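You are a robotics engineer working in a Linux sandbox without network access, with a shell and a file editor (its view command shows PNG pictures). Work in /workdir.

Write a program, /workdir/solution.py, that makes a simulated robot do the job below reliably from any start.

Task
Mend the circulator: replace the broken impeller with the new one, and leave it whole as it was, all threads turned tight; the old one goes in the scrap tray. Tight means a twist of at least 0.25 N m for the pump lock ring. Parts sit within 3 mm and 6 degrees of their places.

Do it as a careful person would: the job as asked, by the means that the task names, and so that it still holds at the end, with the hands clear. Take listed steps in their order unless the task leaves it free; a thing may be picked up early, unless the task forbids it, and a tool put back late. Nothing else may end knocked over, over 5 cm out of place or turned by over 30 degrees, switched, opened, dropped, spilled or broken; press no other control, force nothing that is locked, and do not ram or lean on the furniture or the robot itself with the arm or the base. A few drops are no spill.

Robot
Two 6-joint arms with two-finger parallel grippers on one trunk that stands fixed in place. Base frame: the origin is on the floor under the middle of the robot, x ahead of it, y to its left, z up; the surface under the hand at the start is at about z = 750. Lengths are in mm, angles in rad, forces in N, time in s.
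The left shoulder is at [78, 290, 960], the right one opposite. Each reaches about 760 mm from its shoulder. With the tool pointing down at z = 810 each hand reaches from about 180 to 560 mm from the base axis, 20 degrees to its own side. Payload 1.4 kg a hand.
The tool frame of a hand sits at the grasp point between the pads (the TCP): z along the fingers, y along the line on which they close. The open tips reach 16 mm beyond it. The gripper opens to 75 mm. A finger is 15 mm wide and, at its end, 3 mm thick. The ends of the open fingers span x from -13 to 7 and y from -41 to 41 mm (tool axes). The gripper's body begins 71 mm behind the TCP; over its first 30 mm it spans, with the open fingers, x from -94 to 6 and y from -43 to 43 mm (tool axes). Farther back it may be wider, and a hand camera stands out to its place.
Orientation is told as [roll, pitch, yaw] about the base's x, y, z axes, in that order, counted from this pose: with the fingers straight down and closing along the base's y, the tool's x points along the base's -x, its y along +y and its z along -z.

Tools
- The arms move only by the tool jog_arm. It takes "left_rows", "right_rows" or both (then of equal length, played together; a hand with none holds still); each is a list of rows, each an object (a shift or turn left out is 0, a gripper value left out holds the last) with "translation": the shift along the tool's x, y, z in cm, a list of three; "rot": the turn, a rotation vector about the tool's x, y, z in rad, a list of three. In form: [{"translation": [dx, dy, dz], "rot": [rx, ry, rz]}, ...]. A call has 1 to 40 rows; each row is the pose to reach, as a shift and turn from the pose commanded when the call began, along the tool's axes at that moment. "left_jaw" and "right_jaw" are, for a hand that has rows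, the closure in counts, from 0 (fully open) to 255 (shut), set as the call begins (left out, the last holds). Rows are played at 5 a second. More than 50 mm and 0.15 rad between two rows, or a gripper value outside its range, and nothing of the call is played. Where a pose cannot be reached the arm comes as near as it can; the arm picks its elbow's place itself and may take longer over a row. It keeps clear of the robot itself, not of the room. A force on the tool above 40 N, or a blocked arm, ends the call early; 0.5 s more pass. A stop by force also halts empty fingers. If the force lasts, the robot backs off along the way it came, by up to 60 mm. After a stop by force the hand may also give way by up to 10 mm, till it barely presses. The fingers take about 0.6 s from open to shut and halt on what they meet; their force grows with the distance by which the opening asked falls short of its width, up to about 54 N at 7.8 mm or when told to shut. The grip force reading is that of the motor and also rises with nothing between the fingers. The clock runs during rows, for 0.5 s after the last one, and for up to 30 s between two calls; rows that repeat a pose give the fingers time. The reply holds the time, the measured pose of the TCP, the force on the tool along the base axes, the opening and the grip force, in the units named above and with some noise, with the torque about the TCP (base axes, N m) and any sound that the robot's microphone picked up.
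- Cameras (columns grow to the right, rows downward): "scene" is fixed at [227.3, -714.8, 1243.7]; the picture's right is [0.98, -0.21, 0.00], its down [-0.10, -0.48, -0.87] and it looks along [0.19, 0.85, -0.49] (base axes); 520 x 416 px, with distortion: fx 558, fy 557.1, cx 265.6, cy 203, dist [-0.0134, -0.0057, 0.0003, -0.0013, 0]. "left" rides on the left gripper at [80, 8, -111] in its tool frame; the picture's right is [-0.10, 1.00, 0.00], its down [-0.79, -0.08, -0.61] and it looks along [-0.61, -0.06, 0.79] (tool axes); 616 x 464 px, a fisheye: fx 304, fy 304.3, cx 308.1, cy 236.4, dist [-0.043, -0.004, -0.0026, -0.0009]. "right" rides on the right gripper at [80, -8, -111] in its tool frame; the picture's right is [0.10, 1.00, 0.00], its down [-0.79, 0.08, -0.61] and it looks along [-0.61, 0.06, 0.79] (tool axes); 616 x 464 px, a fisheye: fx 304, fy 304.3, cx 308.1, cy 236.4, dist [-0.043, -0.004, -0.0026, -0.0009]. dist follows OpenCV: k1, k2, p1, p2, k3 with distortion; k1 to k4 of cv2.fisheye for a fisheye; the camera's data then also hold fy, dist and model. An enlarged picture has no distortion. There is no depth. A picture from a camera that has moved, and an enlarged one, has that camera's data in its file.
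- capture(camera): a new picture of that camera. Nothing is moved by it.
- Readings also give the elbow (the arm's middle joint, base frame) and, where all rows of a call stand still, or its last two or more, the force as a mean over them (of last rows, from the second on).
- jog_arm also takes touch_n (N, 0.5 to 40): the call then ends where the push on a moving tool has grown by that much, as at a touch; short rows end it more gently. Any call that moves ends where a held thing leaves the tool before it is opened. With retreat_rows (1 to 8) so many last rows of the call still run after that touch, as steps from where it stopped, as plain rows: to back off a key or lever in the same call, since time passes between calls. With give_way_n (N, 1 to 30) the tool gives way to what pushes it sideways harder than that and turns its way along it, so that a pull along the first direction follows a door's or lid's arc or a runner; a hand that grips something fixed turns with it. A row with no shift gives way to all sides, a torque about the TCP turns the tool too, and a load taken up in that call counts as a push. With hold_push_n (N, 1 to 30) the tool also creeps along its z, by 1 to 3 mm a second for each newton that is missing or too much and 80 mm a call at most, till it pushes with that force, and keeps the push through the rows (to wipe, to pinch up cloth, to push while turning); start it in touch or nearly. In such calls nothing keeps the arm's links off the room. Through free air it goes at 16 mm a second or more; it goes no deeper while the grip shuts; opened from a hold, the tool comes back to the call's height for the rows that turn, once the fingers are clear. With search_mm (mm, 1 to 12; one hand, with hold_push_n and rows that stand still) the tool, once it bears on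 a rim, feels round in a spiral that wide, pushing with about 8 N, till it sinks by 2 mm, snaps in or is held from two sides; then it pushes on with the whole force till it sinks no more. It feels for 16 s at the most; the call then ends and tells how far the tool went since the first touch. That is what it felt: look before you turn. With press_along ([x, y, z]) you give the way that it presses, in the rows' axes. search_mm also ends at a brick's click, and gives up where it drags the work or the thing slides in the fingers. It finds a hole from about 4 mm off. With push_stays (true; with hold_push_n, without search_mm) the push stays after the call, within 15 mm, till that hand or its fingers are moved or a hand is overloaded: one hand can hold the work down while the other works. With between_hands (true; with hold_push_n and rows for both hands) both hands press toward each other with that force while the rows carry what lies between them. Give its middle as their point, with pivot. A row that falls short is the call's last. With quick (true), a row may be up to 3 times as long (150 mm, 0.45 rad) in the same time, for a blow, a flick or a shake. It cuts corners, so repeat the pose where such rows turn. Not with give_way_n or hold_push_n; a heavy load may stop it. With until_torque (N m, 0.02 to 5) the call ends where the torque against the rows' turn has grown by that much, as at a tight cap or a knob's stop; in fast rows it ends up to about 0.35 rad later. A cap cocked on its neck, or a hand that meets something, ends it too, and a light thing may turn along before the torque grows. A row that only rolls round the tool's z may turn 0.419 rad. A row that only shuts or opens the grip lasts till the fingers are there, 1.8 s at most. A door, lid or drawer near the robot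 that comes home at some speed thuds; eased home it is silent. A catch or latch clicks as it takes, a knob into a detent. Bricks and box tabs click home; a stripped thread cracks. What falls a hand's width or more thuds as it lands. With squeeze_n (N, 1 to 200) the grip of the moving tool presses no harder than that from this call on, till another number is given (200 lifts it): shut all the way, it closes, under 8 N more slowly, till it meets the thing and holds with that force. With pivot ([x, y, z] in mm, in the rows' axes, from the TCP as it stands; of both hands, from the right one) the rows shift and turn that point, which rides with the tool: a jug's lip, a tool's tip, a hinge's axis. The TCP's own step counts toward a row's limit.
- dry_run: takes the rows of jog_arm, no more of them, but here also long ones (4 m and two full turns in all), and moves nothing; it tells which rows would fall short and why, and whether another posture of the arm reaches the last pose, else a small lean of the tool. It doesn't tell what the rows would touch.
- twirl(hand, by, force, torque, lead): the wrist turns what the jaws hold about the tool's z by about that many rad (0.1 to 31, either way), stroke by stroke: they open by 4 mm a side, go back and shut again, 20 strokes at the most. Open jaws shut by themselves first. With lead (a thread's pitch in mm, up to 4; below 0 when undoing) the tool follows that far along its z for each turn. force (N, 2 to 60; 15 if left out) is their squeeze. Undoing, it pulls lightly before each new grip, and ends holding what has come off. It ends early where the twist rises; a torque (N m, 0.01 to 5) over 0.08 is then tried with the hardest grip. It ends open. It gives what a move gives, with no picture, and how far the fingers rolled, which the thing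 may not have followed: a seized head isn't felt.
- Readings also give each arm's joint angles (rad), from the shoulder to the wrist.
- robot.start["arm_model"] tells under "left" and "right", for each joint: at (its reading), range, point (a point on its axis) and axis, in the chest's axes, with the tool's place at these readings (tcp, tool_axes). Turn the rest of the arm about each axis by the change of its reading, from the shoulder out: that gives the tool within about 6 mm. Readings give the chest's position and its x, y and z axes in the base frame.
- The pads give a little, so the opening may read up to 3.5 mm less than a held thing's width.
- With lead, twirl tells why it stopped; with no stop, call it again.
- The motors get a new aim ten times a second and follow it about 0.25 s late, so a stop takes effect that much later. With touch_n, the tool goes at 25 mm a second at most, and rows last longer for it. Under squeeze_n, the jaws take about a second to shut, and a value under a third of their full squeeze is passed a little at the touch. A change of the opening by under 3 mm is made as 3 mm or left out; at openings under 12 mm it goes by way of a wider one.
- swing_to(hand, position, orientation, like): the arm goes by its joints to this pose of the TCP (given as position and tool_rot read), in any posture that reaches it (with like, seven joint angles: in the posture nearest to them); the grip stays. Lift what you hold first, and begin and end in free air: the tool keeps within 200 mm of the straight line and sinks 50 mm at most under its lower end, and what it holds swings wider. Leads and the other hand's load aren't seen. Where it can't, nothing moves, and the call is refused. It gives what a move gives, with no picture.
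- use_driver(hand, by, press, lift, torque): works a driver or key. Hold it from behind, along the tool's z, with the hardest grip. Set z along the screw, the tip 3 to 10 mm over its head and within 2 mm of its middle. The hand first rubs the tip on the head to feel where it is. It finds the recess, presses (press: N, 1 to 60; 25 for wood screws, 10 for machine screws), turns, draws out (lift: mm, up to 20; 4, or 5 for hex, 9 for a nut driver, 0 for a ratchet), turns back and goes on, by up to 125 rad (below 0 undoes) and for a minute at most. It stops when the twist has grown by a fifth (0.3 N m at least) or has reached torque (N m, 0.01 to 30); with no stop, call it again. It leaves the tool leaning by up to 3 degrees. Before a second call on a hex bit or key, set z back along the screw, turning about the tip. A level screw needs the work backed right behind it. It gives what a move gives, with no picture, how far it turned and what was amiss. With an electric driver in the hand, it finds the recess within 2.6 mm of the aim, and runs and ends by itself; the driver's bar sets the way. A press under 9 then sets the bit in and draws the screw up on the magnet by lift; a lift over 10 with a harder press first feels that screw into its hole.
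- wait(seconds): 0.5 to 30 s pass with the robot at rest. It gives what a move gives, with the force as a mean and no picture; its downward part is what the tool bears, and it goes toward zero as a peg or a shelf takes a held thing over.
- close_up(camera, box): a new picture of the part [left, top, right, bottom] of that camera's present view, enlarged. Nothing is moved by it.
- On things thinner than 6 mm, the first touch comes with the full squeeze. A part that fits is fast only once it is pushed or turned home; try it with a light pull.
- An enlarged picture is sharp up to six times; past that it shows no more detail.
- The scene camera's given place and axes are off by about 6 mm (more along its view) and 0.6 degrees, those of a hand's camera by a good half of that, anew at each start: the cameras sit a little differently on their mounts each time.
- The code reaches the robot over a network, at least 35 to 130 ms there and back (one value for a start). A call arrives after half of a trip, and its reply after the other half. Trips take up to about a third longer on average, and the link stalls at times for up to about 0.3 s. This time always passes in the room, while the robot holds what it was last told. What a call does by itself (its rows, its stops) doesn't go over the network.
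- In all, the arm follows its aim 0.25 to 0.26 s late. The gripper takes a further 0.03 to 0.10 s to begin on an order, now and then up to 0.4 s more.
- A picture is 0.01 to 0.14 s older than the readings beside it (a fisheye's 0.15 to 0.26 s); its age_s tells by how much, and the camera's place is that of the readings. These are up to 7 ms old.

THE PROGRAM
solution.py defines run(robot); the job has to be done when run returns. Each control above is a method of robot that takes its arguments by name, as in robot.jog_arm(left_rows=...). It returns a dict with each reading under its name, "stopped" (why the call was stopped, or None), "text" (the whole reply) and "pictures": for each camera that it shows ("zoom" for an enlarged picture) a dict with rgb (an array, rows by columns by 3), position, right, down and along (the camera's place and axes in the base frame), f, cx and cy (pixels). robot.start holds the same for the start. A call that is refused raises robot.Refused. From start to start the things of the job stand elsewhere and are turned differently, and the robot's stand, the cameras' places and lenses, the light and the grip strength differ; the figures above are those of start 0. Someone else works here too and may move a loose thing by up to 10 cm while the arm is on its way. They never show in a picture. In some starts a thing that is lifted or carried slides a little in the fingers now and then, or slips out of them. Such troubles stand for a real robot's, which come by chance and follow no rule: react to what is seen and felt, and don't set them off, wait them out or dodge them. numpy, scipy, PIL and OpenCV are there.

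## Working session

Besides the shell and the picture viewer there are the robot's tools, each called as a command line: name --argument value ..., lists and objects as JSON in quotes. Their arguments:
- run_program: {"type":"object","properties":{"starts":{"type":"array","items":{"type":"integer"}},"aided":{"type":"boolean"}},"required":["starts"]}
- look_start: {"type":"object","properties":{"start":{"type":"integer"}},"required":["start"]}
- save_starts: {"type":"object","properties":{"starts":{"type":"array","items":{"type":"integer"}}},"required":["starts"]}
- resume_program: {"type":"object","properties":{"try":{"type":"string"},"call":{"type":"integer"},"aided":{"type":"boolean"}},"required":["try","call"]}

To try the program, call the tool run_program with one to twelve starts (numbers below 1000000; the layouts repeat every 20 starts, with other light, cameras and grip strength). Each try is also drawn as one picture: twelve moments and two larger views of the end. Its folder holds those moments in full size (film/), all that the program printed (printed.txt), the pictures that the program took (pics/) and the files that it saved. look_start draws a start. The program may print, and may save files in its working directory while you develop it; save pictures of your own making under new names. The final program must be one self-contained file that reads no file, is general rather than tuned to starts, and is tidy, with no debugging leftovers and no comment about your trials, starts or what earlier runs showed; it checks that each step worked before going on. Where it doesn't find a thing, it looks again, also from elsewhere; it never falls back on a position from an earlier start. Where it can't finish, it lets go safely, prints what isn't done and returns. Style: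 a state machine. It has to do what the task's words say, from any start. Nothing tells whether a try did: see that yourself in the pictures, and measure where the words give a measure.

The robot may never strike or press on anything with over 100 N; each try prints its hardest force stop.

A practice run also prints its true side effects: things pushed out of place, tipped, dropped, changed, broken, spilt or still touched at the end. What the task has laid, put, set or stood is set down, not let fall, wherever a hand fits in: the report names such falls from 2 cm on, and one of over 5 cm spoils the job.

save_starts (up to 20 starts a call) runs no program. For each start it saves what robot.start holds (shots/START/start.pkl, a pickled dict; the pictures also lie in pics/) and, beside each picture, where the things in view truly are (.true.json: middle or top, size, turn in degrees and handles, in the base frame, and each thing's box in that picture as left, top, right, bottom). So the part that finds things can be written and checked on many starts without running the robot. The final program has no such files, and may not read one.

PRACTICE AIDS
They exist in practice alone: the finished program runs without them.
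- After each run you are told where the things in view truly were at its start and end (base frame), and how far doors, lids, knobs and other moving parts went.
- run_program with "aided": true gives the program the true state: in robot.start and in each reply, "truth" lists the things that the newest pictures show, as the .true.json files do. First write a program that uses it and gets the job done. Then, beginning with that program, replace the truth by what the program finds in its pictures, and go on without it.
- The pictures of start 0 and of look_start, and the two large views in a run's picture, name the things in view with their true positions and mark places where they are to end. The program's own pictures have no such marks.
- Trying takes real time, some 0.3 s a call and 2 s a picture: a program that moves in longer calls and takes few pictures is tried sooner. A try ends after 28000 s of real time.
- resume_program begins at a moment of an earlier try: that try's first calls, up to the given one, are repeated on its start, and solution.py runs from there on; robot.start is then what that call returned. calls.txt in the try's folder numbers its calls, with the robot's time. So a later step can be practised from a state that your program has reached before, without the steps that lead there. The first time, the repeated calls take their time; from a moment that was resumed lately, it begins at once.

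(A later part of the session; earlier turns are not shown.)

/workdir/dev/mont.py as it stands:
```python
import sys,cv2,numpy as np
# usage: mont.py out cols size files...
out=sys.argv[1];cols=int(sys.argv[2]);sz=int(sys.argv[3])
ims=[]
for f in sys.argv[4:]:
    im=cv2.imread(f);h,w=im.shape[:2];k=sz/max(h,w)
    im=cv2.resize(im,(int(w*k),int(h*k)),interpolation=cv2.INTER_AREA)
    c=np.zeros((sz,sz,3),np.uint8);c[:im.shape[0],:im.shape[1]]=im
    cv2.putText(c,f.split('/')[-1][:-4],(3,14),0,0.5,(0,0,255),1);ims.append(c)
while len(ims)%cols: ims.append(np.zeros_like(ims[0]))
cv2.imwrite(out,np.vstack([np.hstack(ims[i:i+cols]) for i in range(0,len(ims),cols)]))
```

```bash
cd /workdir; grep "fit " runs/016_start0/log.txt | awk '{printf "%s %s %s %s %s %s | ", $2,$3,$4,$5,$6,$7}'; ls runs/016_start0 | grep fit_ | tr '\n' ' '
```

```text
1 (001) pump 0.9 341  | 2 (001) scrap tray 0.76 198 | 3 (001) new impeller 0.65 86 | 4 (004) pump 0.8 252  | 5 (005) pump 0.92 379  | 6 (005) lock ring 0.95 147 | 7 (007) pump 0.71 311  | 8 (007) lock ring 0.93 150 | 9 (009) pump 0.77 339  | 10 (009) lock ring 0.97 154 | 11 (011) pump 0.83 366  | 12 (011) lock ring 0.92 147 | 13 (013) pump 0.86 368  | 14 (013) lock ring 0.91 146 | 15 (015) pump 0.84 370  | 16 (015) lock ring 0.94 151 | 17 (017) pump 0.83 365  | 18 (017) lock ring 0.95 152 | 19 (019) pump 0.8 359  | 20 (019) lock ring 0.94 151 | 21 (021) pump 0.83 372  | 22 (021) lock ring 0.92 146 | 23 (023) pump 0.83 366  | 24 (023) lock ring 0.91 146 | 25 (025) pump 0.8 359  | 26 (025) lock ring 0.92 147 | 27 (027) pump 0.81 359  | 28 (027) lock ring 0.93 149 | 29 (029) lock ring 0.92 188 | 30 (030) pump 0.9 417  | 31 (030) cover 0.98 123  | 32 (032) pump 0.87 401  | 33 (032) cover 0.99 124  | 34 (034) pump 0.83 383  | 35 (034) cover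 0.98 123  | 36 (036) cover 0.89 121  | 37 (037) pump 0.89 425  | 38 (037) old impeller 0.94 89 | 39 (039) pump 0.86 406  | 40 (039) old impeller 0.91 85 | 41 (041) pump 0.87 407  | 42 (041) old impeller 0.94 87 | 43 (043) scrap tray 0.57 132 | 44 (043) scrap tray 0.61 143 | 45 (045) scrap tray 0.59 137 | 46 (045) scrap tray 0.59 139 | 47 (045) scrap tray 0.41 93 | 48 (048) pump 0.83 340  | 49 (048) scrap tray 0.74 161 | 50 (050) scrap tray 0.55 129 | 51 (050) scrap tray 0.55 130 | 52 (052) scrap tray 0.62 147 | 53 (053) old impeller 0.77 101 | 54 (054) new impeller 0.15 17 | 55 (054) new impeller 0.16 21 | 56 (056) new impeller 0.09 10 | 57 (056) new impeller 0.26 34 | 58 (056) new impeller 0.38 50 | 59 (059) pump 0.88 383  | 60 (059) new impeller 0.61 81 | 61 (061) pump 0.84 356  | 62 (061) new impeller 0.6 79 | 63 (063) pump 0.88 393  | 64 (063) new impeller 0.58 76 | 65 (065) pump 1.0 153  | 66 (065) new impeller 0.31 40 | 67 (067) pump 0.07 30  | 68 (067) pump 0.06 26  | 69 (067) pump 0.49 264  | 70 (067) new impeller 0.33 44 | 71 (071) pump 0.1 41  | 72 (071) pump 0.06 22  | 73 (071) pump 0.77 41  | 74 (071) new impeller 0.31 41 | 75 (075) pump 0.78 45  | 76 (075) new impeller 0.29 38 | 77 (077) pump 0.69 59  | 78 (077) new impeller 0.27 35 | 79 (079) pump 0.67 68  | 80 (079) new impeller 0.3 39 | 81 (081) pump 0.19 52  | 82 (081) pump 0.25 69  | 83 (081) pump 0.85 373  | 84 (081) new impeller 0.81 48 | 85 (085) new impeller 0.86 50 | 86 (086) new impeller 0.76 42 | 87 (087) new impeller 0.72 38 | 88 (088) pump 0.88 417  | 89 (088) new impeller 0.34 29 | 90 (088) new impeller 0.38 33 | 91 (091) new impeller 0.36 31 | 92 (091) new impeller 0.21 26 | 93 (093) pump 0.93 433  | 94 (093) new impeller 0.44 37 | 95 (093) new impeller 0.48 39 | 96 (096) new impeller 0.43 38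 | 97 (096) new impeller 0.39 33 | 98 (098) pump 0.9 378  | 99 (098) new impeller 0.48 51 | 100 (098) new impeller 0.51 55 | 101 (101) new impeller 0.35 36 | 102 (101) new impeller 0.37 31 | 103 (103) pump 0.68 287  | 104 (103) new impeller 0.65 55 | fit_001.jpg fit_004.jpg fit_005.jpg fit_007.jpg fit_009.jpg fit_011.jpg fit_013.jpg fit_015.jpg fit_017.jpg fit_019.jpg fit_021.jpg fit_023.jpg fit_025.jpg fit_027.jpg fit_029.jpg fit_030.jpg fit_032.jpg fit_034.jpg fit_036.jpg fit_037.jpg fit_039.jpg fit_041.jpg fit_043.jpg fit_045.jpg fit_048.jpg fit_050.jpg fit_052.jpg fit_053.jpg fit_054.jpg fit_056.jpg fit_059.jpg fit_061.jpg fit_063.jpg fit_065.jpg fit_067.jpg fit_071.jpg fit_075.jpg fit_077.jpg fit_079.jpg fit_081.jpg fit_085.jpg fit_086.jpg fit_087.jpg fit_088.jpg fit_091.jpg fit_093.jpg fit_096.jpg fit_098.jpg fit_101.jpg fit_103.jpg 
```

```bash
cd /workdir/runs/016_start0; python3 ../../dev/mont.py /tmp/n.png 3 616 fit_001.jpg fit_004.jpg fit_007.jpg fit_043.jpg fit_065.jpg fit_039.jpg fit_053.jpg fit_032.jpg fit_036.jpg
```

```text
(no output)
```

View /tmp/n.png

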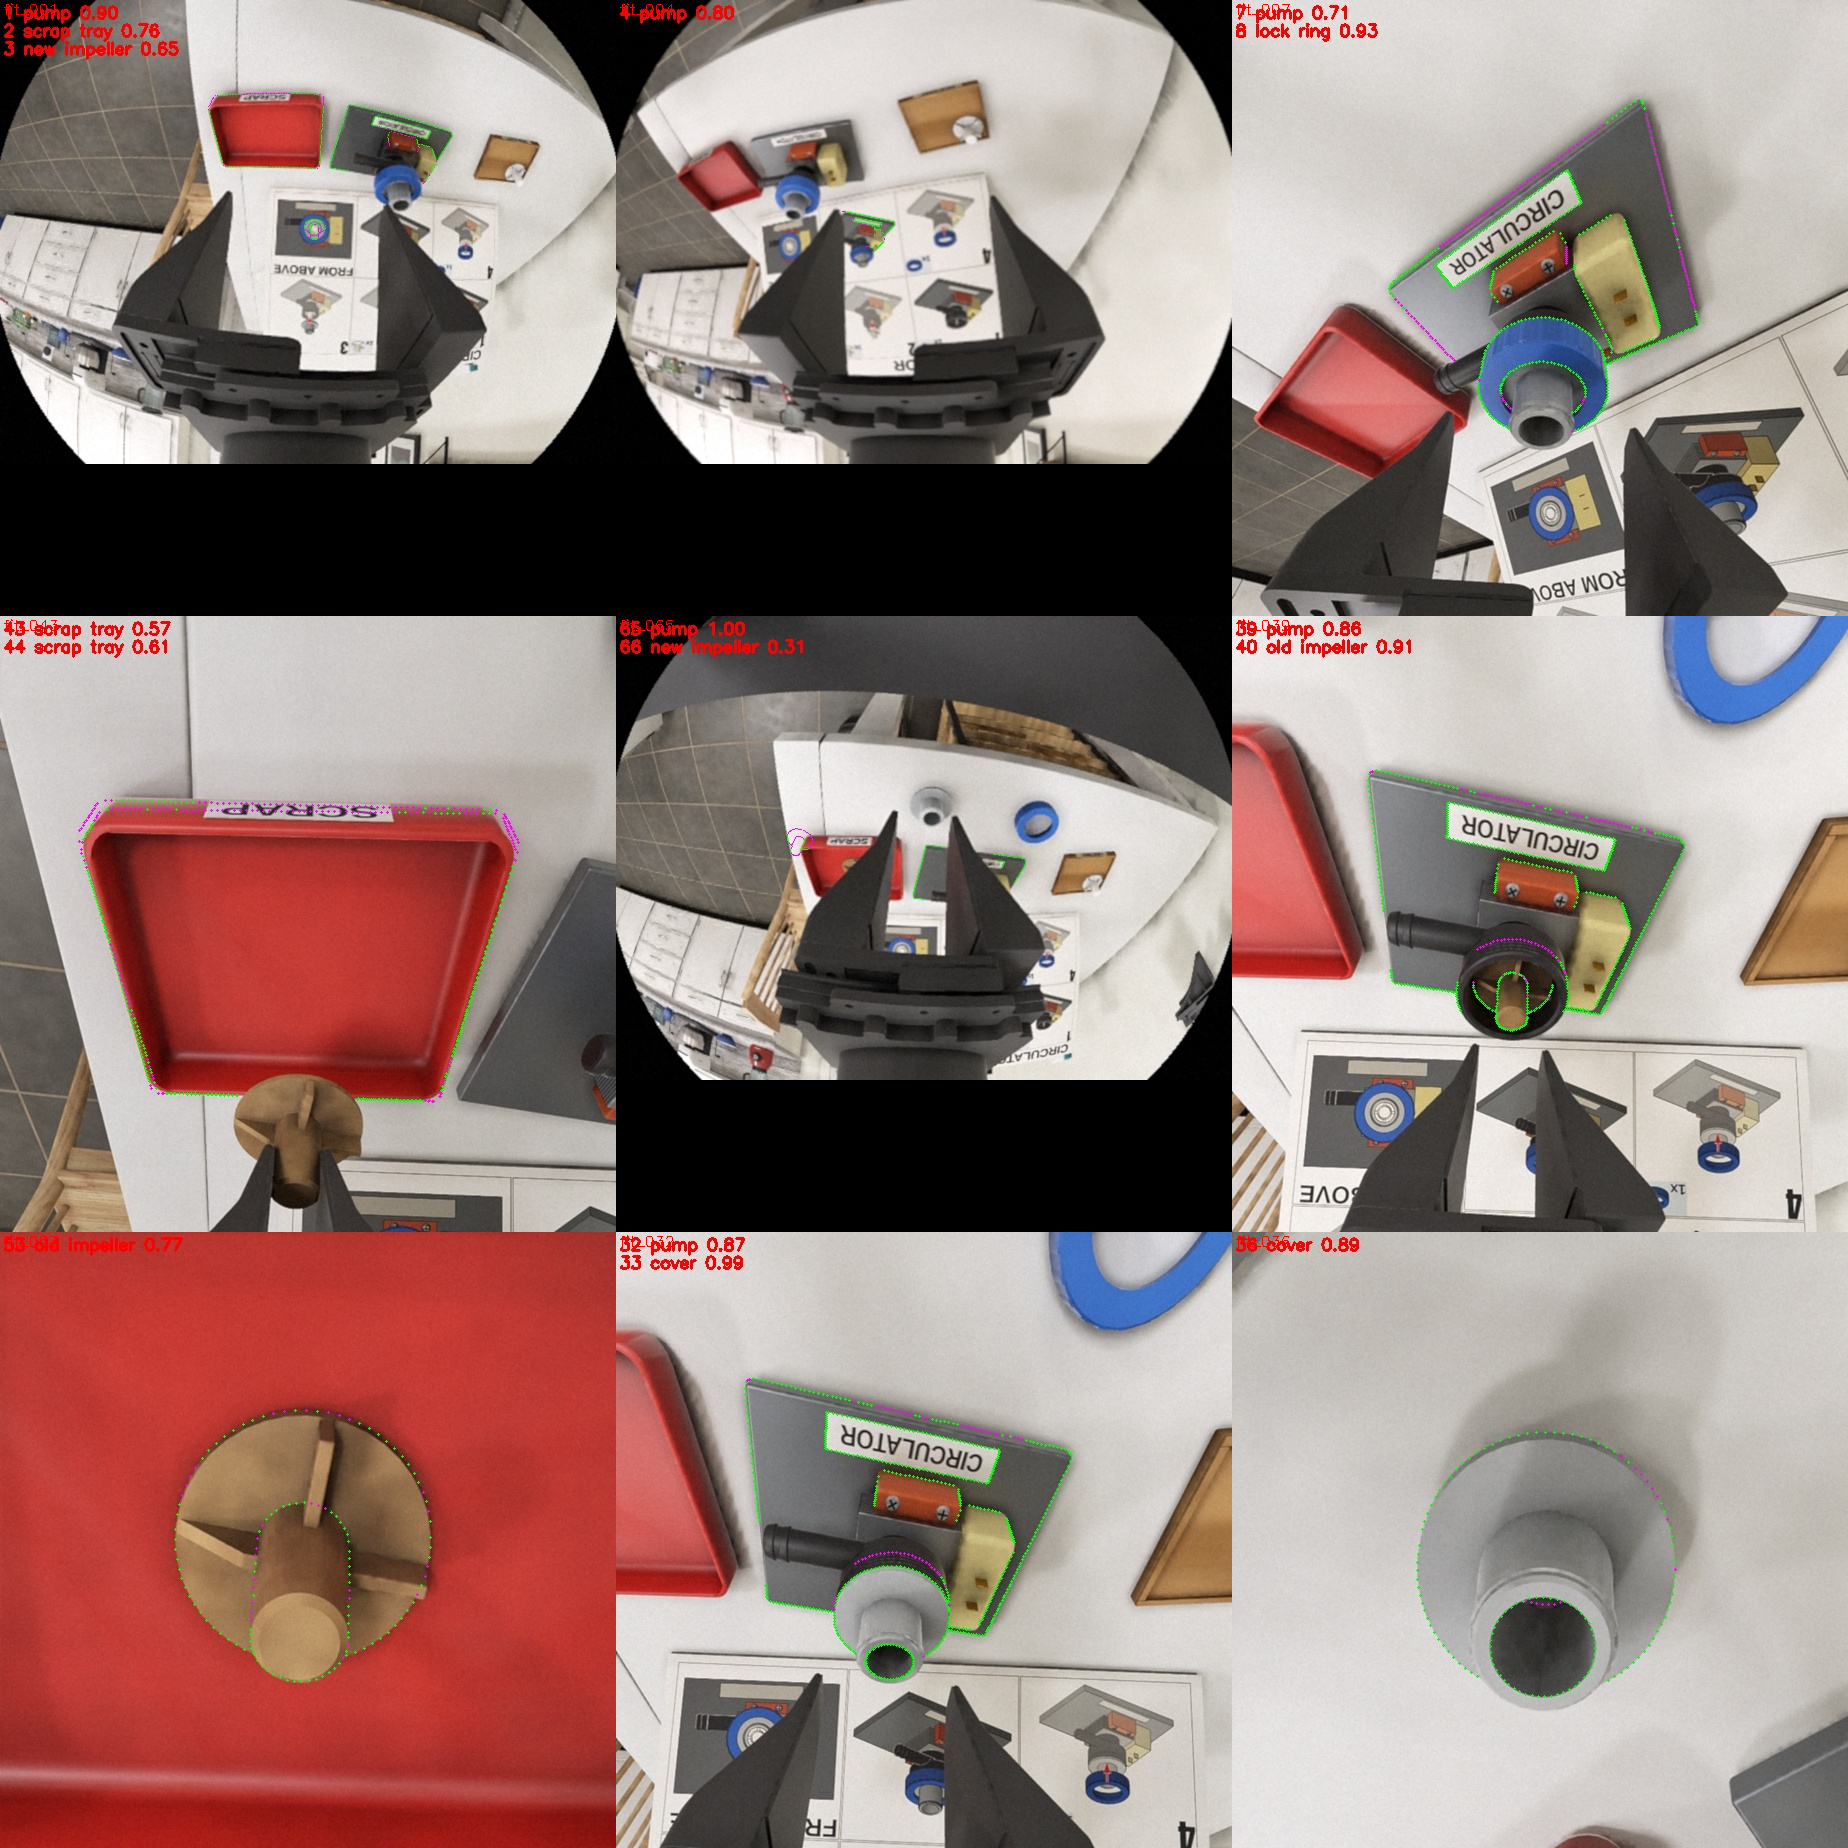

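```bash
cd /workdir; for s in 4 5 15; do echo start $s; grep "fit .*new imp" runs/016_start$s/log.txt | awk '{printf "%s %s %s %s | ", $2,$3,$6,$7}' | cut -c1-600; echo; done; ls runs/016_start4/pics | head -8; ls runs/016_start4/pics | wc -l; head -20 runs/016_start4/calls.txt | cut -c1-200
```

```text
start 4
3 (001) 0.72 94 | 45 (045) 0.74 101 | 46 (046) 0.68 89 | 47 (047) 0.65 84 | 49 (048) 0.4 34 | 50 (048) 0.38 31 | 51 (051) 0.44 39 | 52 (051) 0.38 34 | 54 (053) 0.43 35 | 55 (053) 0.41 40 | 56 (056) 0.46 40 | 57 (056) 0.47 42 | 59 (058) 0.4 33 | 60 (058) 0.41 34 | 61 (061) 0.44 38 | 62 (061) 0.44 39 | 64 (063) 0.48 39 | 65 (063) 0.48 43 | 66 (066) 0.48 42 | 67 (066) 0.46 41 | 69 (068) 0.44 38 | 70 (068) 0.47 49 | 71 (071) 0.49 43 | 72 (071) 0.48 43 | 74 (073) 0.43 35 | 75 (073) 0.45 38 | 76 (076) 0.47 41 | 77 (076) 0.49 44 | 79 (078) 0.44 36 | 80 (078) 0.48 44 | 81 (081) 0.46 40 | 82 (081) 0.46

start 5
3 (001) 0.7 92 | 68 (068) 0.1 11 | 69 (068) 0.65 71 | 70 (070) 0.68 73 | 71 (071) 0.71 86 | 72 (072) 0.71 85 | 75 (073) 0.38 37 | 76 (073) 0.38 37 | 77 (077) 0.33 32 | 78 (077) 0.33 32 | 80 (079) 0.36 34 | 81 (079) 0.37 39 | 82 (082) 0.31 32 | 83 (082) 0.31 33 | 85 new   | 86 new   | 87 new   | 88 new   | 

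start 15
3 (001) 0.62 82 | 45 (045) 0.18 24 | 46 (045) 0.78 105 | 47 (047) 0.79 106 | 48 (048) 0.67 87 | 49 (049) 0.61 79 | 50 (049) 0.61 79 | 51 (051) 0.62 80 | 52 (051) 0.62 80 | 53 (051) 0.62 80 | 55 (054) 0.65 85 | 56 (056) 0.18 24 | 57 (056) 0.76 102 | 58 (058) 0.75 103 | 59 (059) 0.65 84 | 60 (060) 0.63 82 | 62 (061) 0.39 35 | 63 (061) 0.39 40 | 64 (064) 0.4 36 | 65 (064) 0.39 37 | 67 (066) 0.38 34 | 68 (066) 0.42 44 | 69 (069) 0.41 38 | 70 (069) 0.41 39 | 72 (071) 0.4 36 | 73 (071) 0.4 39 | 74 (074) 0.43 40 | 75 (074) 0.4 38 | 77 (076) 0.39 35 | 78 (076) 0.46 47 | 79 (079) 0.44 41 | 80 (079) 0.4

000_left.json
000_left.png
000_right.json
000_right.png
000_scene.json
000_scene.png
003_right.json
003_right.png
126
1 2.9 s jog_arm
2 4.5 s jog_arm
3 4.6 s capture
4 16.9 s jog_arm
5 19.6 s jog_arm
6 19.7 s capture
7 28.6 s jog_arm
8 28.7 s close_up
9 32.2 s jog_arm
10 33.5 s jog_arm
11 34.5 s jog_arm
12 34.6 s close_up
13 36.1 s jog_arm
14 37.2 s jog_arm
15 37.3 s close_up
16 38.8 s jog_arm
17 39.8 s jog_arm
18 40.8 s jog_arm
19 42.3 s jog_arm
20 46.8 s jog_arm
```

```bash
cd /workdir/runs; python3 ../dev/mont.py /tmp/n.png 3 616 016_start4/fit_045.jpg 016_start4/fit_047.jpg 016_start4/fit_048.jpg 016_start5/fit_068.jpg 016_start5/fit_072.jpg 016_start5/fit_073.jpg 016_start15/fit_049.jpg 016_start15/fit_060.jpg 016_start15/fit_061.jpg
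```

```text
(no output)
```

View /tmp/n.png

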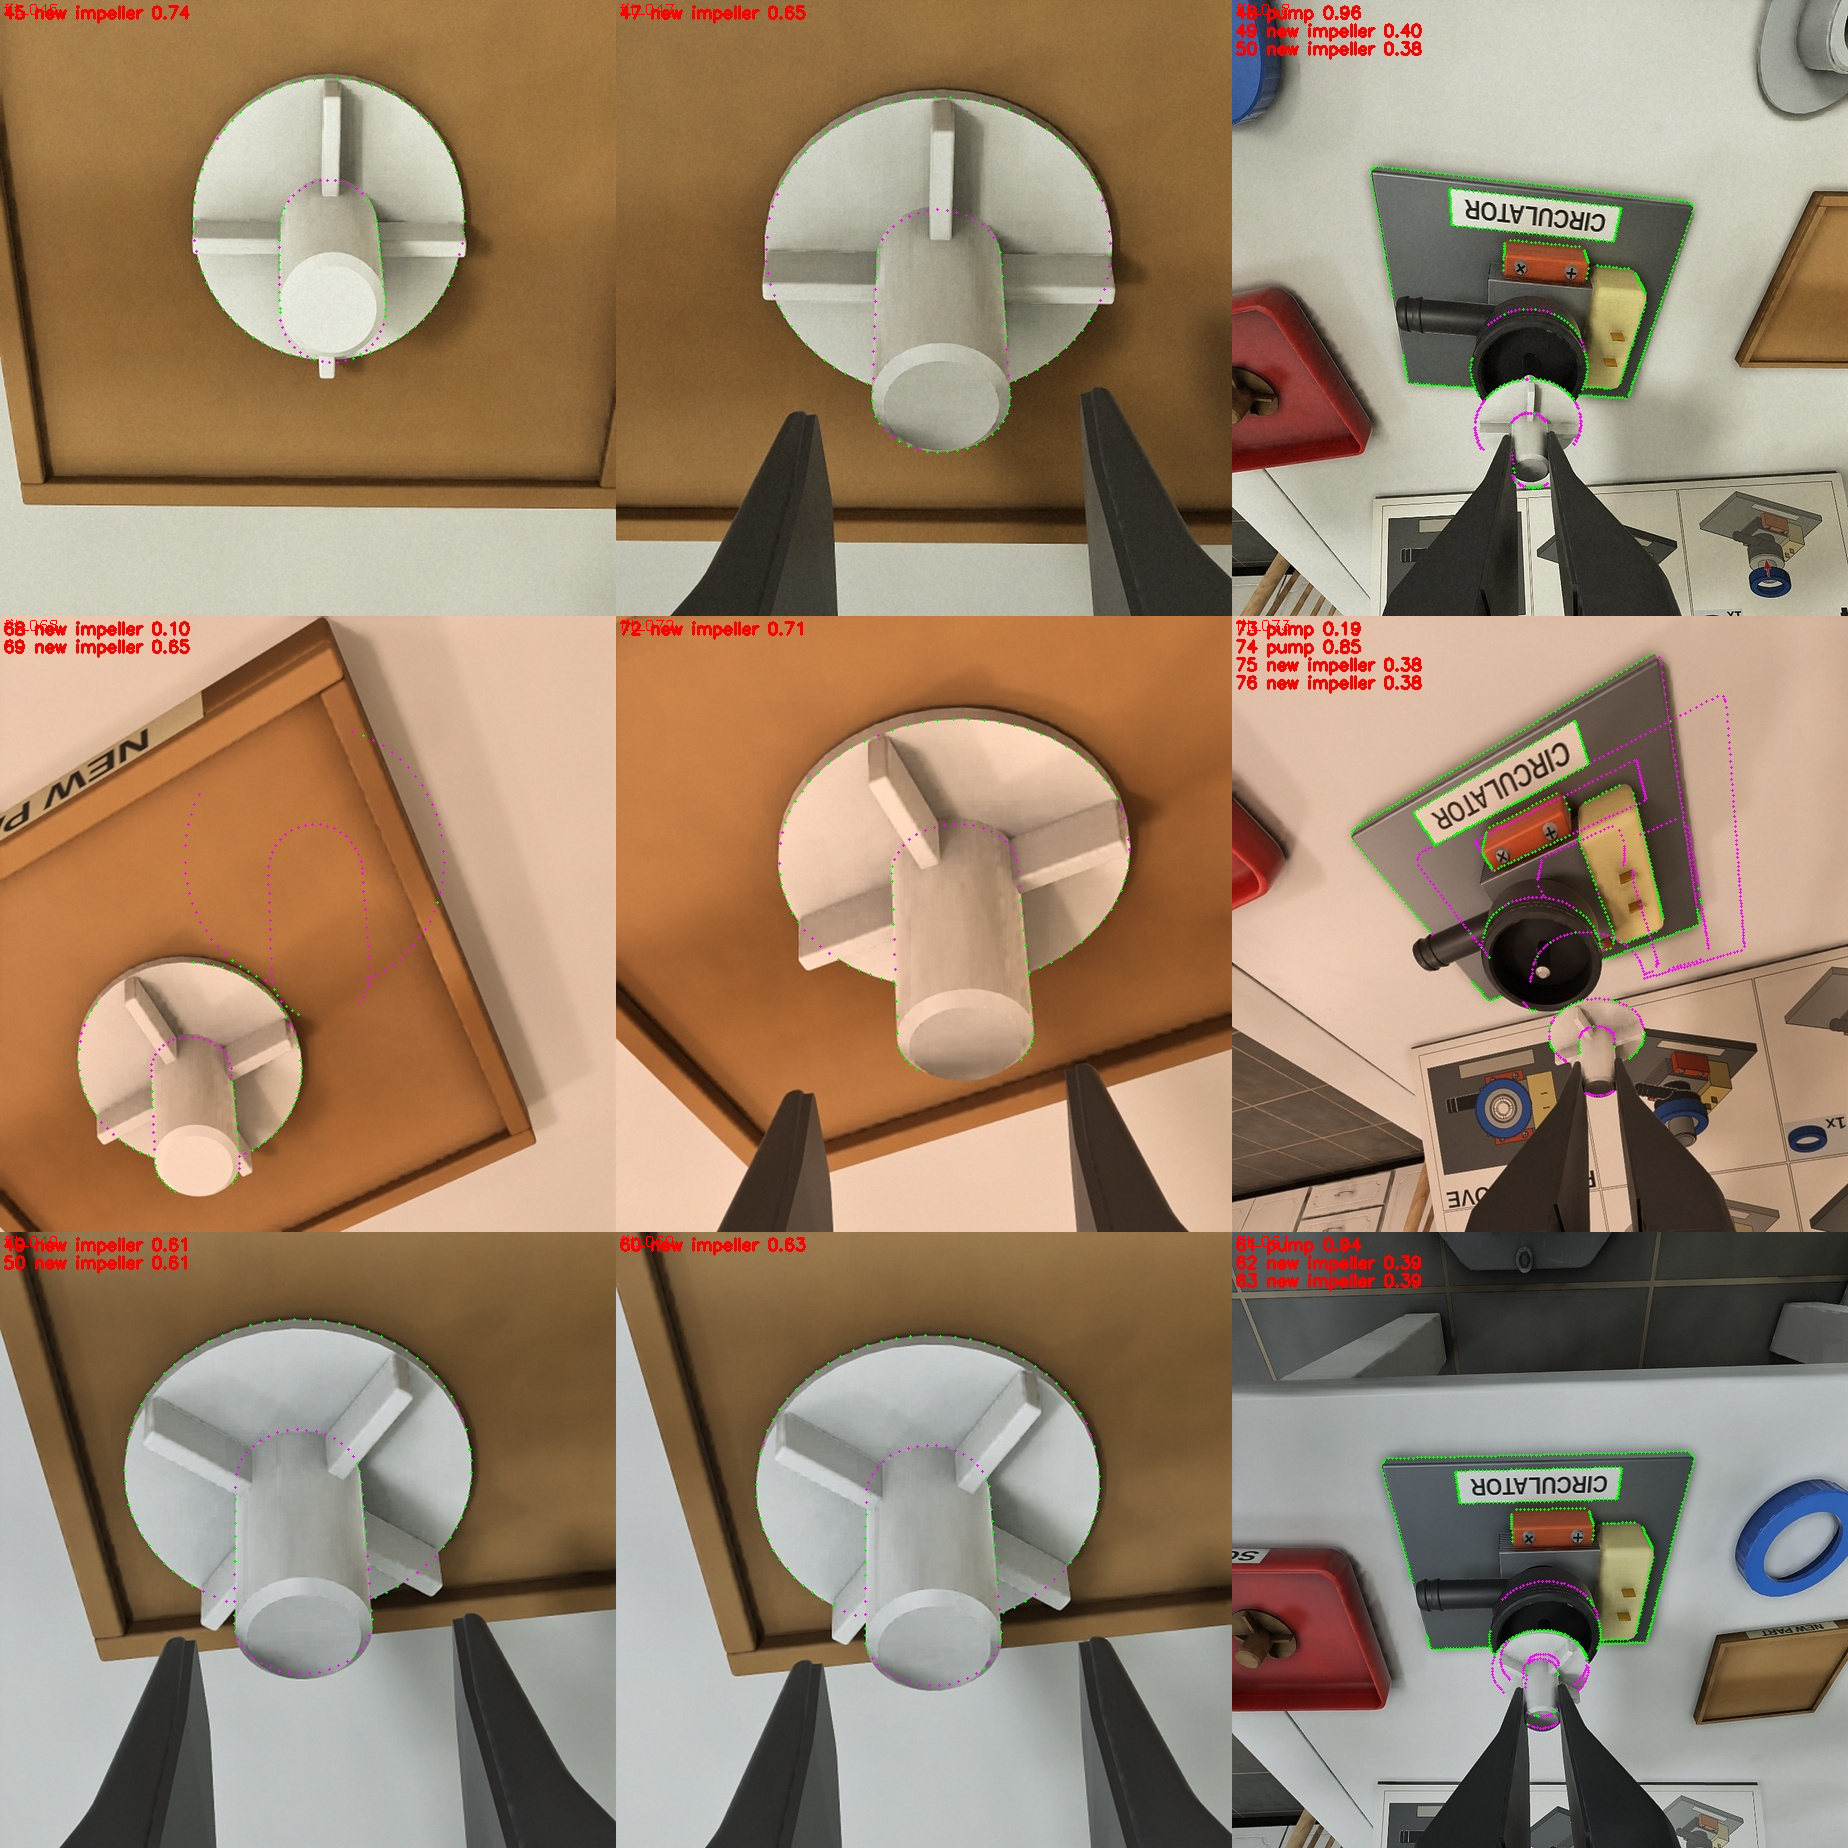

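```bash
cd /workdir; sed -n 1,175p runs/016_start5/log.txt | grep -v "truth\|  fit" | cut -c1-230 | sed 's/stops so far.*//' | head -90
```

```text
== SURVEY None call 0 t0
      #1 t3 l 10  at [250.  329.4 980.2] miss [ 0.  -0.6  0.2] [0.2 0.1 0.1] F [1.1, 0.5, 1.0] T [0.04, -0.04, 0.02] gap 74.9 lee 0.28
      #2 t4 r 5  at [ 298.4 -140.1  998.3] miss [-1.6 -0.1 -1.7] [-0.1  0.2 -0.2] F [-0.2, 0.0, 0.4] T [0.01, 0.02, 0.0] gap 74.9 lee 0.42
   calibrate right 0.88 [ 5.76  1.26 -1.13]
   pump placed [467.17  55.59 750.  ] [ -0.     0.   -81.19]
      #4 t16 r 10  at [ 252.  -331.7  981. ] miss [ 2.  -1.7  1. ] [-0.1 -0.3 -0. ] F [-0.4, -0.3, -0.9] T [0.01, 0.01, 0.03] gap 74.9 lee 0.29
      #5 t19 l 10  at [ 298.1  140.9 1001.4] miss [-1.9  0.9  1.4] [-0.3 -0.1 -0.4] F [-0.8, 1.8, -1.1] T [0.02, 0.02, 0.0] gap 74.9 lee 0.42
   calibrate left 0.91 [4.15 0.15 0.59]
== CHOOSE None call 6 t19
== UNSCREW lock ring call 6 t19
   plan left 0.5 0.0
      #7 t28 l 12  at [460.9  56.8 907.8] miss [-0.6  1.2 -0.2] [0.  0.2 0.5] F [-2.5, 0.5, -0.4] T [0.0, 0.04, 0.0] gap 74.9 lee 0.39
   pump placed [468.73  28.41 750.  ] [ -0.     0.   -80.02]
   look lock ring from pump [-0.94  0.84 68.45] tilt [-2.23  1.99] in tool [ 41.35 -19.9   74.36] error [-46.21  -8.56  -0.54] [-1.51 -6.12  5.46]
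      #9 t30 l 3  at [464.2  30.4 909.7] miss [2.8 0.4 1.7] [-0.2 -0.3 -0.4] F [1.5, -1.3, -0.7] T [0.02, 0.07, -0.03] gap 74.9 lee 0.36
   look lock ring from pump [-0.66  0.84 68.87] tilt [-1.6   1.46] in tool [46.87  1.08 78.69] error [-40.06  -9.68   0.78] [-1.01 -5.49  5.94]
      #11 t34 l 13  at [465.   33.6 906.3] miss [-1.  -1.7 -1.7] [0.2 0.  0.3] F [-1.4, -0.7, 0.1] T [0.03, -0.01, -0.01] gap 74.9 lee 0.30
      #12 t35 l 3  at [466.8  35.5 879.1] miss [0.8 0.3 2.6] [-0.1 -0.3 -0. ] F [0.1, 0.5, 0.3] T [0.0, -0.01, 0.02] gap 74.9 lee 0.35
      #13 t36 l 2  at [465.4  35.5 872.2] miss [-0.6  0.3 -0.2] [ 0.2  0.1 -0.1] F [-0.4, -0.7, 0.3] T [0.0, 0.01, 0.01] gap 74.9 lee 0.36
   look lock ring from pump [ 0.01 -0.04 70.21] tilt [-0.13  0.34] in tool [17.93 -0.61 50.44] error [-35.   -13.8    3.17] [ 0.74 -4.21  6.33]
      #15 t38 l 2  at [467.5  33.5 860.4] miss [ 0.3 -0.5  0.5] [-0.2  0.1  0.1] F [0.7, -0.6, 0.2] T [0.0, 0.0, -0.01] gap 74.9 lee 0.37
      #16 t39 l 2  at [467.2  34.  853.9] miss [ 0.1  0.  -2.1] [-0.   0.2 -0.2] F [2.1, 0.1, 0.1] T [-0.01, 0.02, -0.01] gap 74.9 lee 0.38
   look lock ring from pump [ 0.09 -0.09 70.37] tilt [-0.11  0.53] in tool [11.12 -0.01 31.92] error [-34.23 -14.19   3.05] [ 0.82 -4.07  6.24]
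      #18 t40 l 2  at [466.6  33.9 846.7] miss [-0.7 -0.1 -2.4] [0.2 0.2 0.1] F [1.6, -1.6, -0.2] T [0.04, 0.04, 0.04] gap 74.9 lee 0.40
      #19 t41 l 2  at [467.6  34.  844.5] miss [0.3 0.  0.4] [-0.  -0.2  0.1] F [-0.2, 0.8, -0.7] T [-0.01, 0.03, 0.03] gap 74.9 lee 0.40
      #20 t42 l 2  at [466.4  34.7 840.9] miss [-0.9  0.8  0.3] [0.  0.  0.1] F [0.1, 0.6, -0.1] T [0.01, 0.02, 0.03] gap 74.9 lee 0.41
      #21 t44 l 3 {'squeeze_n': 200, 'left_jaw': 255} at [467.5  35.  841.1] miss [1.2 0.3 0.3] [ 0.2 -0.2  0.1] F [-1.1, 0.2, -0.5] T [-0.01, -0.34, 0.04] gap 58.4 lee 0.41
      #22 t47 l 14  at [458.1  30.2 842.7] miss [-4.5  4.5  0.9] [-0.4  1.5  0.2] F [-0.6, 1.5, -0.1] T [-0.27, -0.03, 0.01] gap 58.4 lee 0.35
      #23 t48 l 3 {'squeeze_n': 200, 'left_jaw': 0} at [460.8  27.2 843. ] miss [ 2.6 -3.   0.3] [-0.1 -0.5 -0.2] F [-0.3, 0.7, -0.3] T [-0.03, 0.05, 0.0] gap 74.9 lee 0.35
      #24 t52 l 14  at [470.5  33.9 843.2] miss [ 1.1 -2.5  0.2] [ 0.1 -1.  -0.4] F [-0.1, -1.1, -0.5] T [0.01, 0.01, 0.02] gap 74.9 lee 0.39
   look lock ring from pump [ 0.06 -0.   71.24] tilt [-0.12  0.6 ] in tool [ 5.4  -4.24 21.35] error [-33.7  -13.63   2.56] [ 0.82 -4.05  6.34]
      #26 t54 l 2  at [467.1  34.1 838.9] miss [-0.2  0.1 -2. ] [ 0.6  0.2 -0.2] F [0.6, -0.3, 0.2] T [0.04, 0.0, 0.0] gap 74.9 lee 0.40
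      #27 t55 l 3 {'squeeze_n': 200, 'left_jaw': 255} at [467.9  33.6 839.3] miss [ 0.8 -0.5  0.3] [-0.4 -0.1  0.5] F [1.3, -0.9, 0.3] T [-0.07, 0.54, -0.05] gap 58.1 lee 0.40
      #28 t58 l 14  at [460.1  31.5 840.3] miss [-3.8  5.1  0.4] [-0.6  1.4  0.9] F [-5.2, 5.4, 0.4] T [-0.87, -0.61, -0.04] gap 58.1 lee 0.36
      #29 t60 l 3 {'squeeze_n': 200, 'left_jaw': 0} at [460.6  32.1 840.8] miss [0.5 0.6 0.4] [-0.2 -0.1  0.4] F [0.6, -0.6, 0.0] T [0.02, 0.01, 0.0] gap 74.9 lee 0.36
      #30 t64 l 15  at [476.8  29.5 842.8] miss [ 2.4 -5.8  2.1] [ 0.6 -1.2 -1.4] F [2.8, -1.2, -0.2] T [0.05, -0.01, 0.04] gap 74.9 lee 0.34
   look lock ring from pump [-0.07  0.14 72.01] tilt [0.05 0.58] in tool [10.93 -8.27 17.93] error [-33.69 -14.04   2.82] [ 0.8  -4.03  6.23]
      #32 t65 l 2  at [466.9  35.  834.2] miss [-0.3  0.8 -7.5] [ 0.5  0.5 -0.1] F [0.1, -0.6, -0.9] T [0.03, -0.01, 0.0] gap 74.9 lee 0.40
      #33 t66 l 2  at [467.5  34.2 842.8] miss [ 0.3 -0.   1. ] [ 0.   0.1 -0.3] F [-0.1, 0.1, -0.3] T [0.02, -0.01, -0.03] gap 74.9 lee 0.40
      #34 t68 l 3 {'squeeze_n': 200, 'left_jaw': 255} at [467.9  34.2 843.3] miss [ 0.4 -0.1  0.6] [-0.1 -0.3  0.5] F [1.5, -1.7, -0.6] T [0.02, 0.4, 0.05] gap 58.4 lee 0.40
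      #35 t71 l 14  at [459.3  31.3 845.2] miss [-4.   4.9  1.1] [-0.4  1.1  0. ] F [-1.0, 1.5, 0.1] T [-0.54, -0.26, 0.0] gap 58.4 lee 0.37
      #36 t73 l 3 {'squeeze_n': 200, 'left_jaw': 0} at [463.2  28.5 847.8] miss [ 3.9 -2.7  2.6] [-0.3 -0.6  0.1] F [-1.4, 1.5, -0.5] T [-0.02, 0.02, -0.01] gap 74.9 lee 0.36
      #37 t76 l 14  at [471.3  30.8 850.3] miss [ 1.1 -3.   2.5] [ 0.6 -1.  -0.2] F [0.3, 0.9, -0.7] T [0.03, 0.01, 0.03] gap 74.9 lee 0.37
   look lock ring from pump [ 0.    0.02 72.62] tilt [-0.15  0.53] in tool [12.02 -3.4  25.02] error [-34.   -14.26   2.89] [ 0.76 -4.15  6.21]
      #39 t78 l 2  at [464.9  34.3 837.2] miss [-2.3  0.2 -5.2] [ 0.2  0.8 -0.2] F [-0.2, -0.7, 0.3] T [0.02, 0.01, 0.02] gap 74.9 lee 0.40
      #40 t79 l 2  at [467.5  34.  842.8] miss [ 0.3 -0.   0.5] [-0.   0.1 -0.2] F [-1.3, -0.3, -0.4] T [0.01, -0.01, 0.0] gap 74.9 lee 0.40
      #41 t80 l 3 {'squeeze_n': 200, 'left_jaw': 255} at [468.5  34.2 843.2] miss [1.  0.2 0.4] [ 0.1 -0.3  0.1] F [0.0, -0.9, 0.2] T [0.09, -0.09, 0.03] gap 58.4 lee 0.40
      #42 t83 l 14  at [459.6  30.8 844.6] miss [-3.5  3.9  0.7] [-0.5  0.8  0.6] F [-1.5, 2.1, -0.3] T [-0.17, -0.04, -0.04] gap 58.4 lee 0.36
      #43 t85 l 3 {'squeeze_n': 200, 'left_jaw': 0} at [461.4  29.9 845.5] miss [ 1.8 -0.9  1. ] [-0.1 -0.3 -0.1] F [-1.5, 1.5, -0.4] T [-0.01, 0.05, 0.01] gap 74.9 lee 0.36
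      #44 t88 l 14  at [473.   32.6 848.4] miss [ 1.2 -2.6  2.9] [ 0.3 -1.2 -0.1] F [-4.0, 1.5, -0.3] T [0.06, -0.01, 0.05] gap 74.9 lee 0.38
   look lock ring from pump [ 0.06 -0.11 73.27] tilt [-0.09  0.64] in tool [ 9.07 -4.41 23.6 ] error [-35.1  -14.52   2.99] [ 0.82 -4.08  6.15]
      #46 t90 l 2  at [466.7  34.7 840.5] miss [-0.5  0.7 -2.5] [ 0.2  0.3 -0.2] F [2.9, -0.9, -0.4] T [0.03, 0.01, 0.03] gap 74.9 lee 0.40
      #47 t91 l 2  at [466.4  33.9 840.6] miss [-0.8 -0.1 -2.4] [-0.1  0.4 -0.2] F [-1.1, -0.6, 0.1] T [0.01, -0.01, 0.01] gap 74.9 lee 0.40
      #48 t92 l 2  at [468.4  34.5 844.4] miss [1.2 0.5 1.4] [-0.   0.1  0.1] F [-2.7, 1.4, 0.7] T [0.01, -0.02, 0.01] gap 74.9 lee 0.39
      #49 t93 l 3 {'squeeze_n': 200, 'left_jaw': 255} at [467.   32.8 844.7] miss [-1.4 -1.7  0.3] [-0.4  0.   0.1] F [2.0, -0.6, 0.2] T [0.04, 0.09, -0.02] gap 58.4 lee 0.40
      #50 t96 l 14  at [459.3  30.8 845.9] miss [-5.6  5.   0.5] [-0.7  1.7  1.2] F [-5.7, 6.1, -0.1] T [-0.99, -0.52, -0.01] gap 58.4 lee 0.35
      #51 t98 l 3 {'squeeze_n': 200, 'left_jaw': 0} at [459.5  31.5 846. ] miss [0.3 0.7 0.1] [-0.3 -0.   0.4] F [1.5, 0.4, -0.1] T [0.04, 0.02, 0.01] gap 74.9 lee 0.36
      #52 t102 l 15  at [478.8  21.5 850. ] miss [  4.7 -15.    4. ] [ 0.  -2.  -2.2] F [-0.4, 0.2, 1.0] T [-0.01, -0.01, -0.04] gap 74.9 lee 0.33
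   look lock ring from pump [-0.16  0.19 74.12] tilt [-0.1   0.43] in tool [ 20.65 -10.3   17.93] error [-33.85 -13.94   2.9 ] [ 0.6  -4.09  6.14]
   TROUBLE the lock ring has moved
== RECOVER lock ring call 53 t102
      #54 t105 l 7  at [480.2  25.6 900.5] miss [ 0.1  4.1 -7.5] [0.8 0.5 0.4] F [-1.0, -0.8, -0.4] T [-0.03, -0.02, 0.02] gap 74.9 lee 0.23
== CHOOSE lock ring call 54 t105
== UNSCREW lock ring call 54 t105
   plan left 0.4 -0.1
      #55 t108 l 12  at [466.6  33.9 914. ] miss [2.8 4.7 6. ] [ 0.3 -0.8  0.2] F [-0.8, 0.5, 0.4] T [0.0, -0.04, -0.01] gap 74.9 lee 0.29
   look lock ring from pump [-1.06  0.8  72.65] tilt [-1.64  1.35] in tool [35.18 -2.91 83.65] error [-41.82  -8.46   1.05] [-1.02 -5.74  5.85]
      #57 t111 l 10  at [464.3  32.2 907.7] miss [-0.6 -1.8 -0.3] [ 0.2  0.  -0. ] F [-0.7, 0.4, -0.8] T [0.02, 0.03, 0.01] gap 74.9 lee 0.23
      #58 t113 l 3  at [466.   33.7 881.3] miss [ 1.1 -0.2  0.5] [-0.2 -0.1  0.1] F [0.0, -0.6, 0.0] T [0.02, -0.02, -0.01] gap 74.9 lee 0.29
      #59 t114 l 2  at [463.9  34.4 874.1] miss [-1.   0.5 -2.7] [-0.   0.3  0. ] F [-2.6, 1.1, -1.0] T [-0.04, -0.06, -0.02] gap 74.9 lee 0.30
   look lock ring from pump [ 0.02  0.03 73.83] tilt [-0.24  0.36] in tool [13.87 -0.43 48.51] error [-34.3  -13.45   1.84] [ 0.57 -4.15  6.2 ]
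      #61 t115 l 2  at [466.4  33.6 865.3] miss [-0.1  0.7  1.2] [0.4 0.1 0. ] F [-0.6, -0.3, -0.2] T [0.02, -0.01, 0.01] gap 74.9 lee 0.33
      #62 t116 l 2  at [467.5  32.3 860.4] miss [ 1.  -0.6  0.3] [-0.2 -0.2 -0.1] F [0.9, 0.0, 0.0] T [-0.01, -0.01, 0.03] gap 74.9 lee 0.34
   look lock ring from pump [ 0.06  0.06 73.92] tilt [-0.31  0.34] in tool [12.06 -1.53 36.01] error [-33.49 -13.63   3.13] [ 0.58 -4.2   6.28]
      #64 t118 l 2  at [467.1  33.1 853.3] miss [0.6 0.2 0.1] [-0.2 -0.2  0.1] F [0.8, -1.1, 0.0] T [-0.02, -0.01, 0.0] gap 74.9 lee 0.36
      #65 t118 l 2  at [465.8  33.5 849.1] miss [-0.7  0.6  0.9] [0.  0.2 0.1] F [-0.9, 0.6, -0.5] T [-0.02, -0.01, -0.02] gap 74.9 lee 0.36
      #66 t120 l 2  at [466.9  31.9 845.4] miss [ 0.4 -1.   0.7] [-0.1 -0.  -0.1] F [-0.8, 0.2, -0.6] T [-0.01, 0.02, -0.03] gap 74.9 lee 0.36
      #67 t121 l 3 {'squeeze_n': 200, 'left_jaw': 255} at [466.1  32.9 843.4] miss [-0.7  1.  -2. ] [ 0.2  0.3 -0. ] F [1.6, 0.6, 0.9] T [0.02, -0.05, 0.0] gap 58.4 lee 0.36
      #68 t124 l 10  at [461.7  31.  844.1] miss [-1.9  3.4  0.2] [-0.1  0.1 -0.2] F [-1.5, 0.5, 0.1] T [-0.16, 0.15, -0.02] gap 58.4 lee 0.38
      #69 t125 l 3 {'squeeze_n': 200, 'left_jaw': 0} at [462.1  30.8 844.4] miss [ 0.4 -0.2  0.3] [-0.1 -0.  -0. ] F [0.4, 0.8, 0.4] T [0.02, 0.04, -0.04] gap 74.9 lee 0.38
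      #70 t128 l 10  at [469.7  31.2 844. ] miss [ 1.2 -4.2 -0.3] [-0.  -0.5  0.5] F [1.0, 0.4, 0.9] T [0.02, 0.03, -0.01] gap 74.9 lee 0.35
   look lock ring from pump [ 0.04  0.09 74.53] tilt [-0.33  0.49] in tool [ 6.34 -2.02 18.38] error [-33.36 -14.15   3.01] [ 0.58 -4.2   6.24]
      #72 t129 l 2  at [465.4  33.4 841.6] miss [-1.   0.4 -3.2] [ 0.2  0.5 -0.3] F [0.2, 0.1, -0.3] T [0.02, -0.01, 0.0] gap 74.9 lee 0.37
      #73 t130 l 2  at [467.5  32.5 845.7] miss [ 1.1 -0.5  0.9] [-0.2 -0.1 -0. ] F [0.0, -1.0, -1.3] T [-0.01, 0.02, 0.02] gap 74.9 lee 0.37
      #74 t132 l 3 {'squeeze_n': 200, 'left_jaw': 255} at [467.3  32.9 845.6] miss [-0.2  0.4 -0.1] [ 0.1  0.3 -0.1] F [-1.6, 0.2, 0.1] T [-0.08, -0.04, -0.03] gap 58.4 lee 0.36
      #75 t134 l 10  at [462.5  30.9 846.4] miss [-1.5  2.1  0.2] [-0.1 -0.  -0.3] F [-0.5, 0.2, 0.3] T [-0.09, 0.06, -0.04] gap 58.4 lee 0.39
      #76 t136 l 3 {'squeeze_n': 200, 'left_jaw': 0} at [464.3  30.7 848.3] miss [ 1.8 -0.2  1.9] [ 0.1 -0.4  0.3] F [-1.1, 0.3, -0.3] T [0.0, 0.0, 0.0] gap 74.9 lee 0.38
      #77 t138 l 10  at [468.   31.7 849.5] miss [-1.3 -1.6  1.3] [ 0.1 -0.1  0.3] F [-1.0, 0.4, 0.1] T [-0.02, -0.02, 0.0] gap 74.9 lee 0.36
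   look lock ring from pump [-0.01  0.1  74.98] tilt [-0.35  0.47] in tool [ 6.96 -0.26 23.86] error [-34.06 -14.27   3.11] [ 0.57 -4.24  6.26]
      #79 t140 l 2  at [468.2  32.1 846.8] miss [ 1.8 -0.8  1.5] [-0.3 -0.4 -0.1] F [0.3, -0.8, 0.2] T [0.01, 0.01, 0.0] gap 74.9 lee 0.36
```

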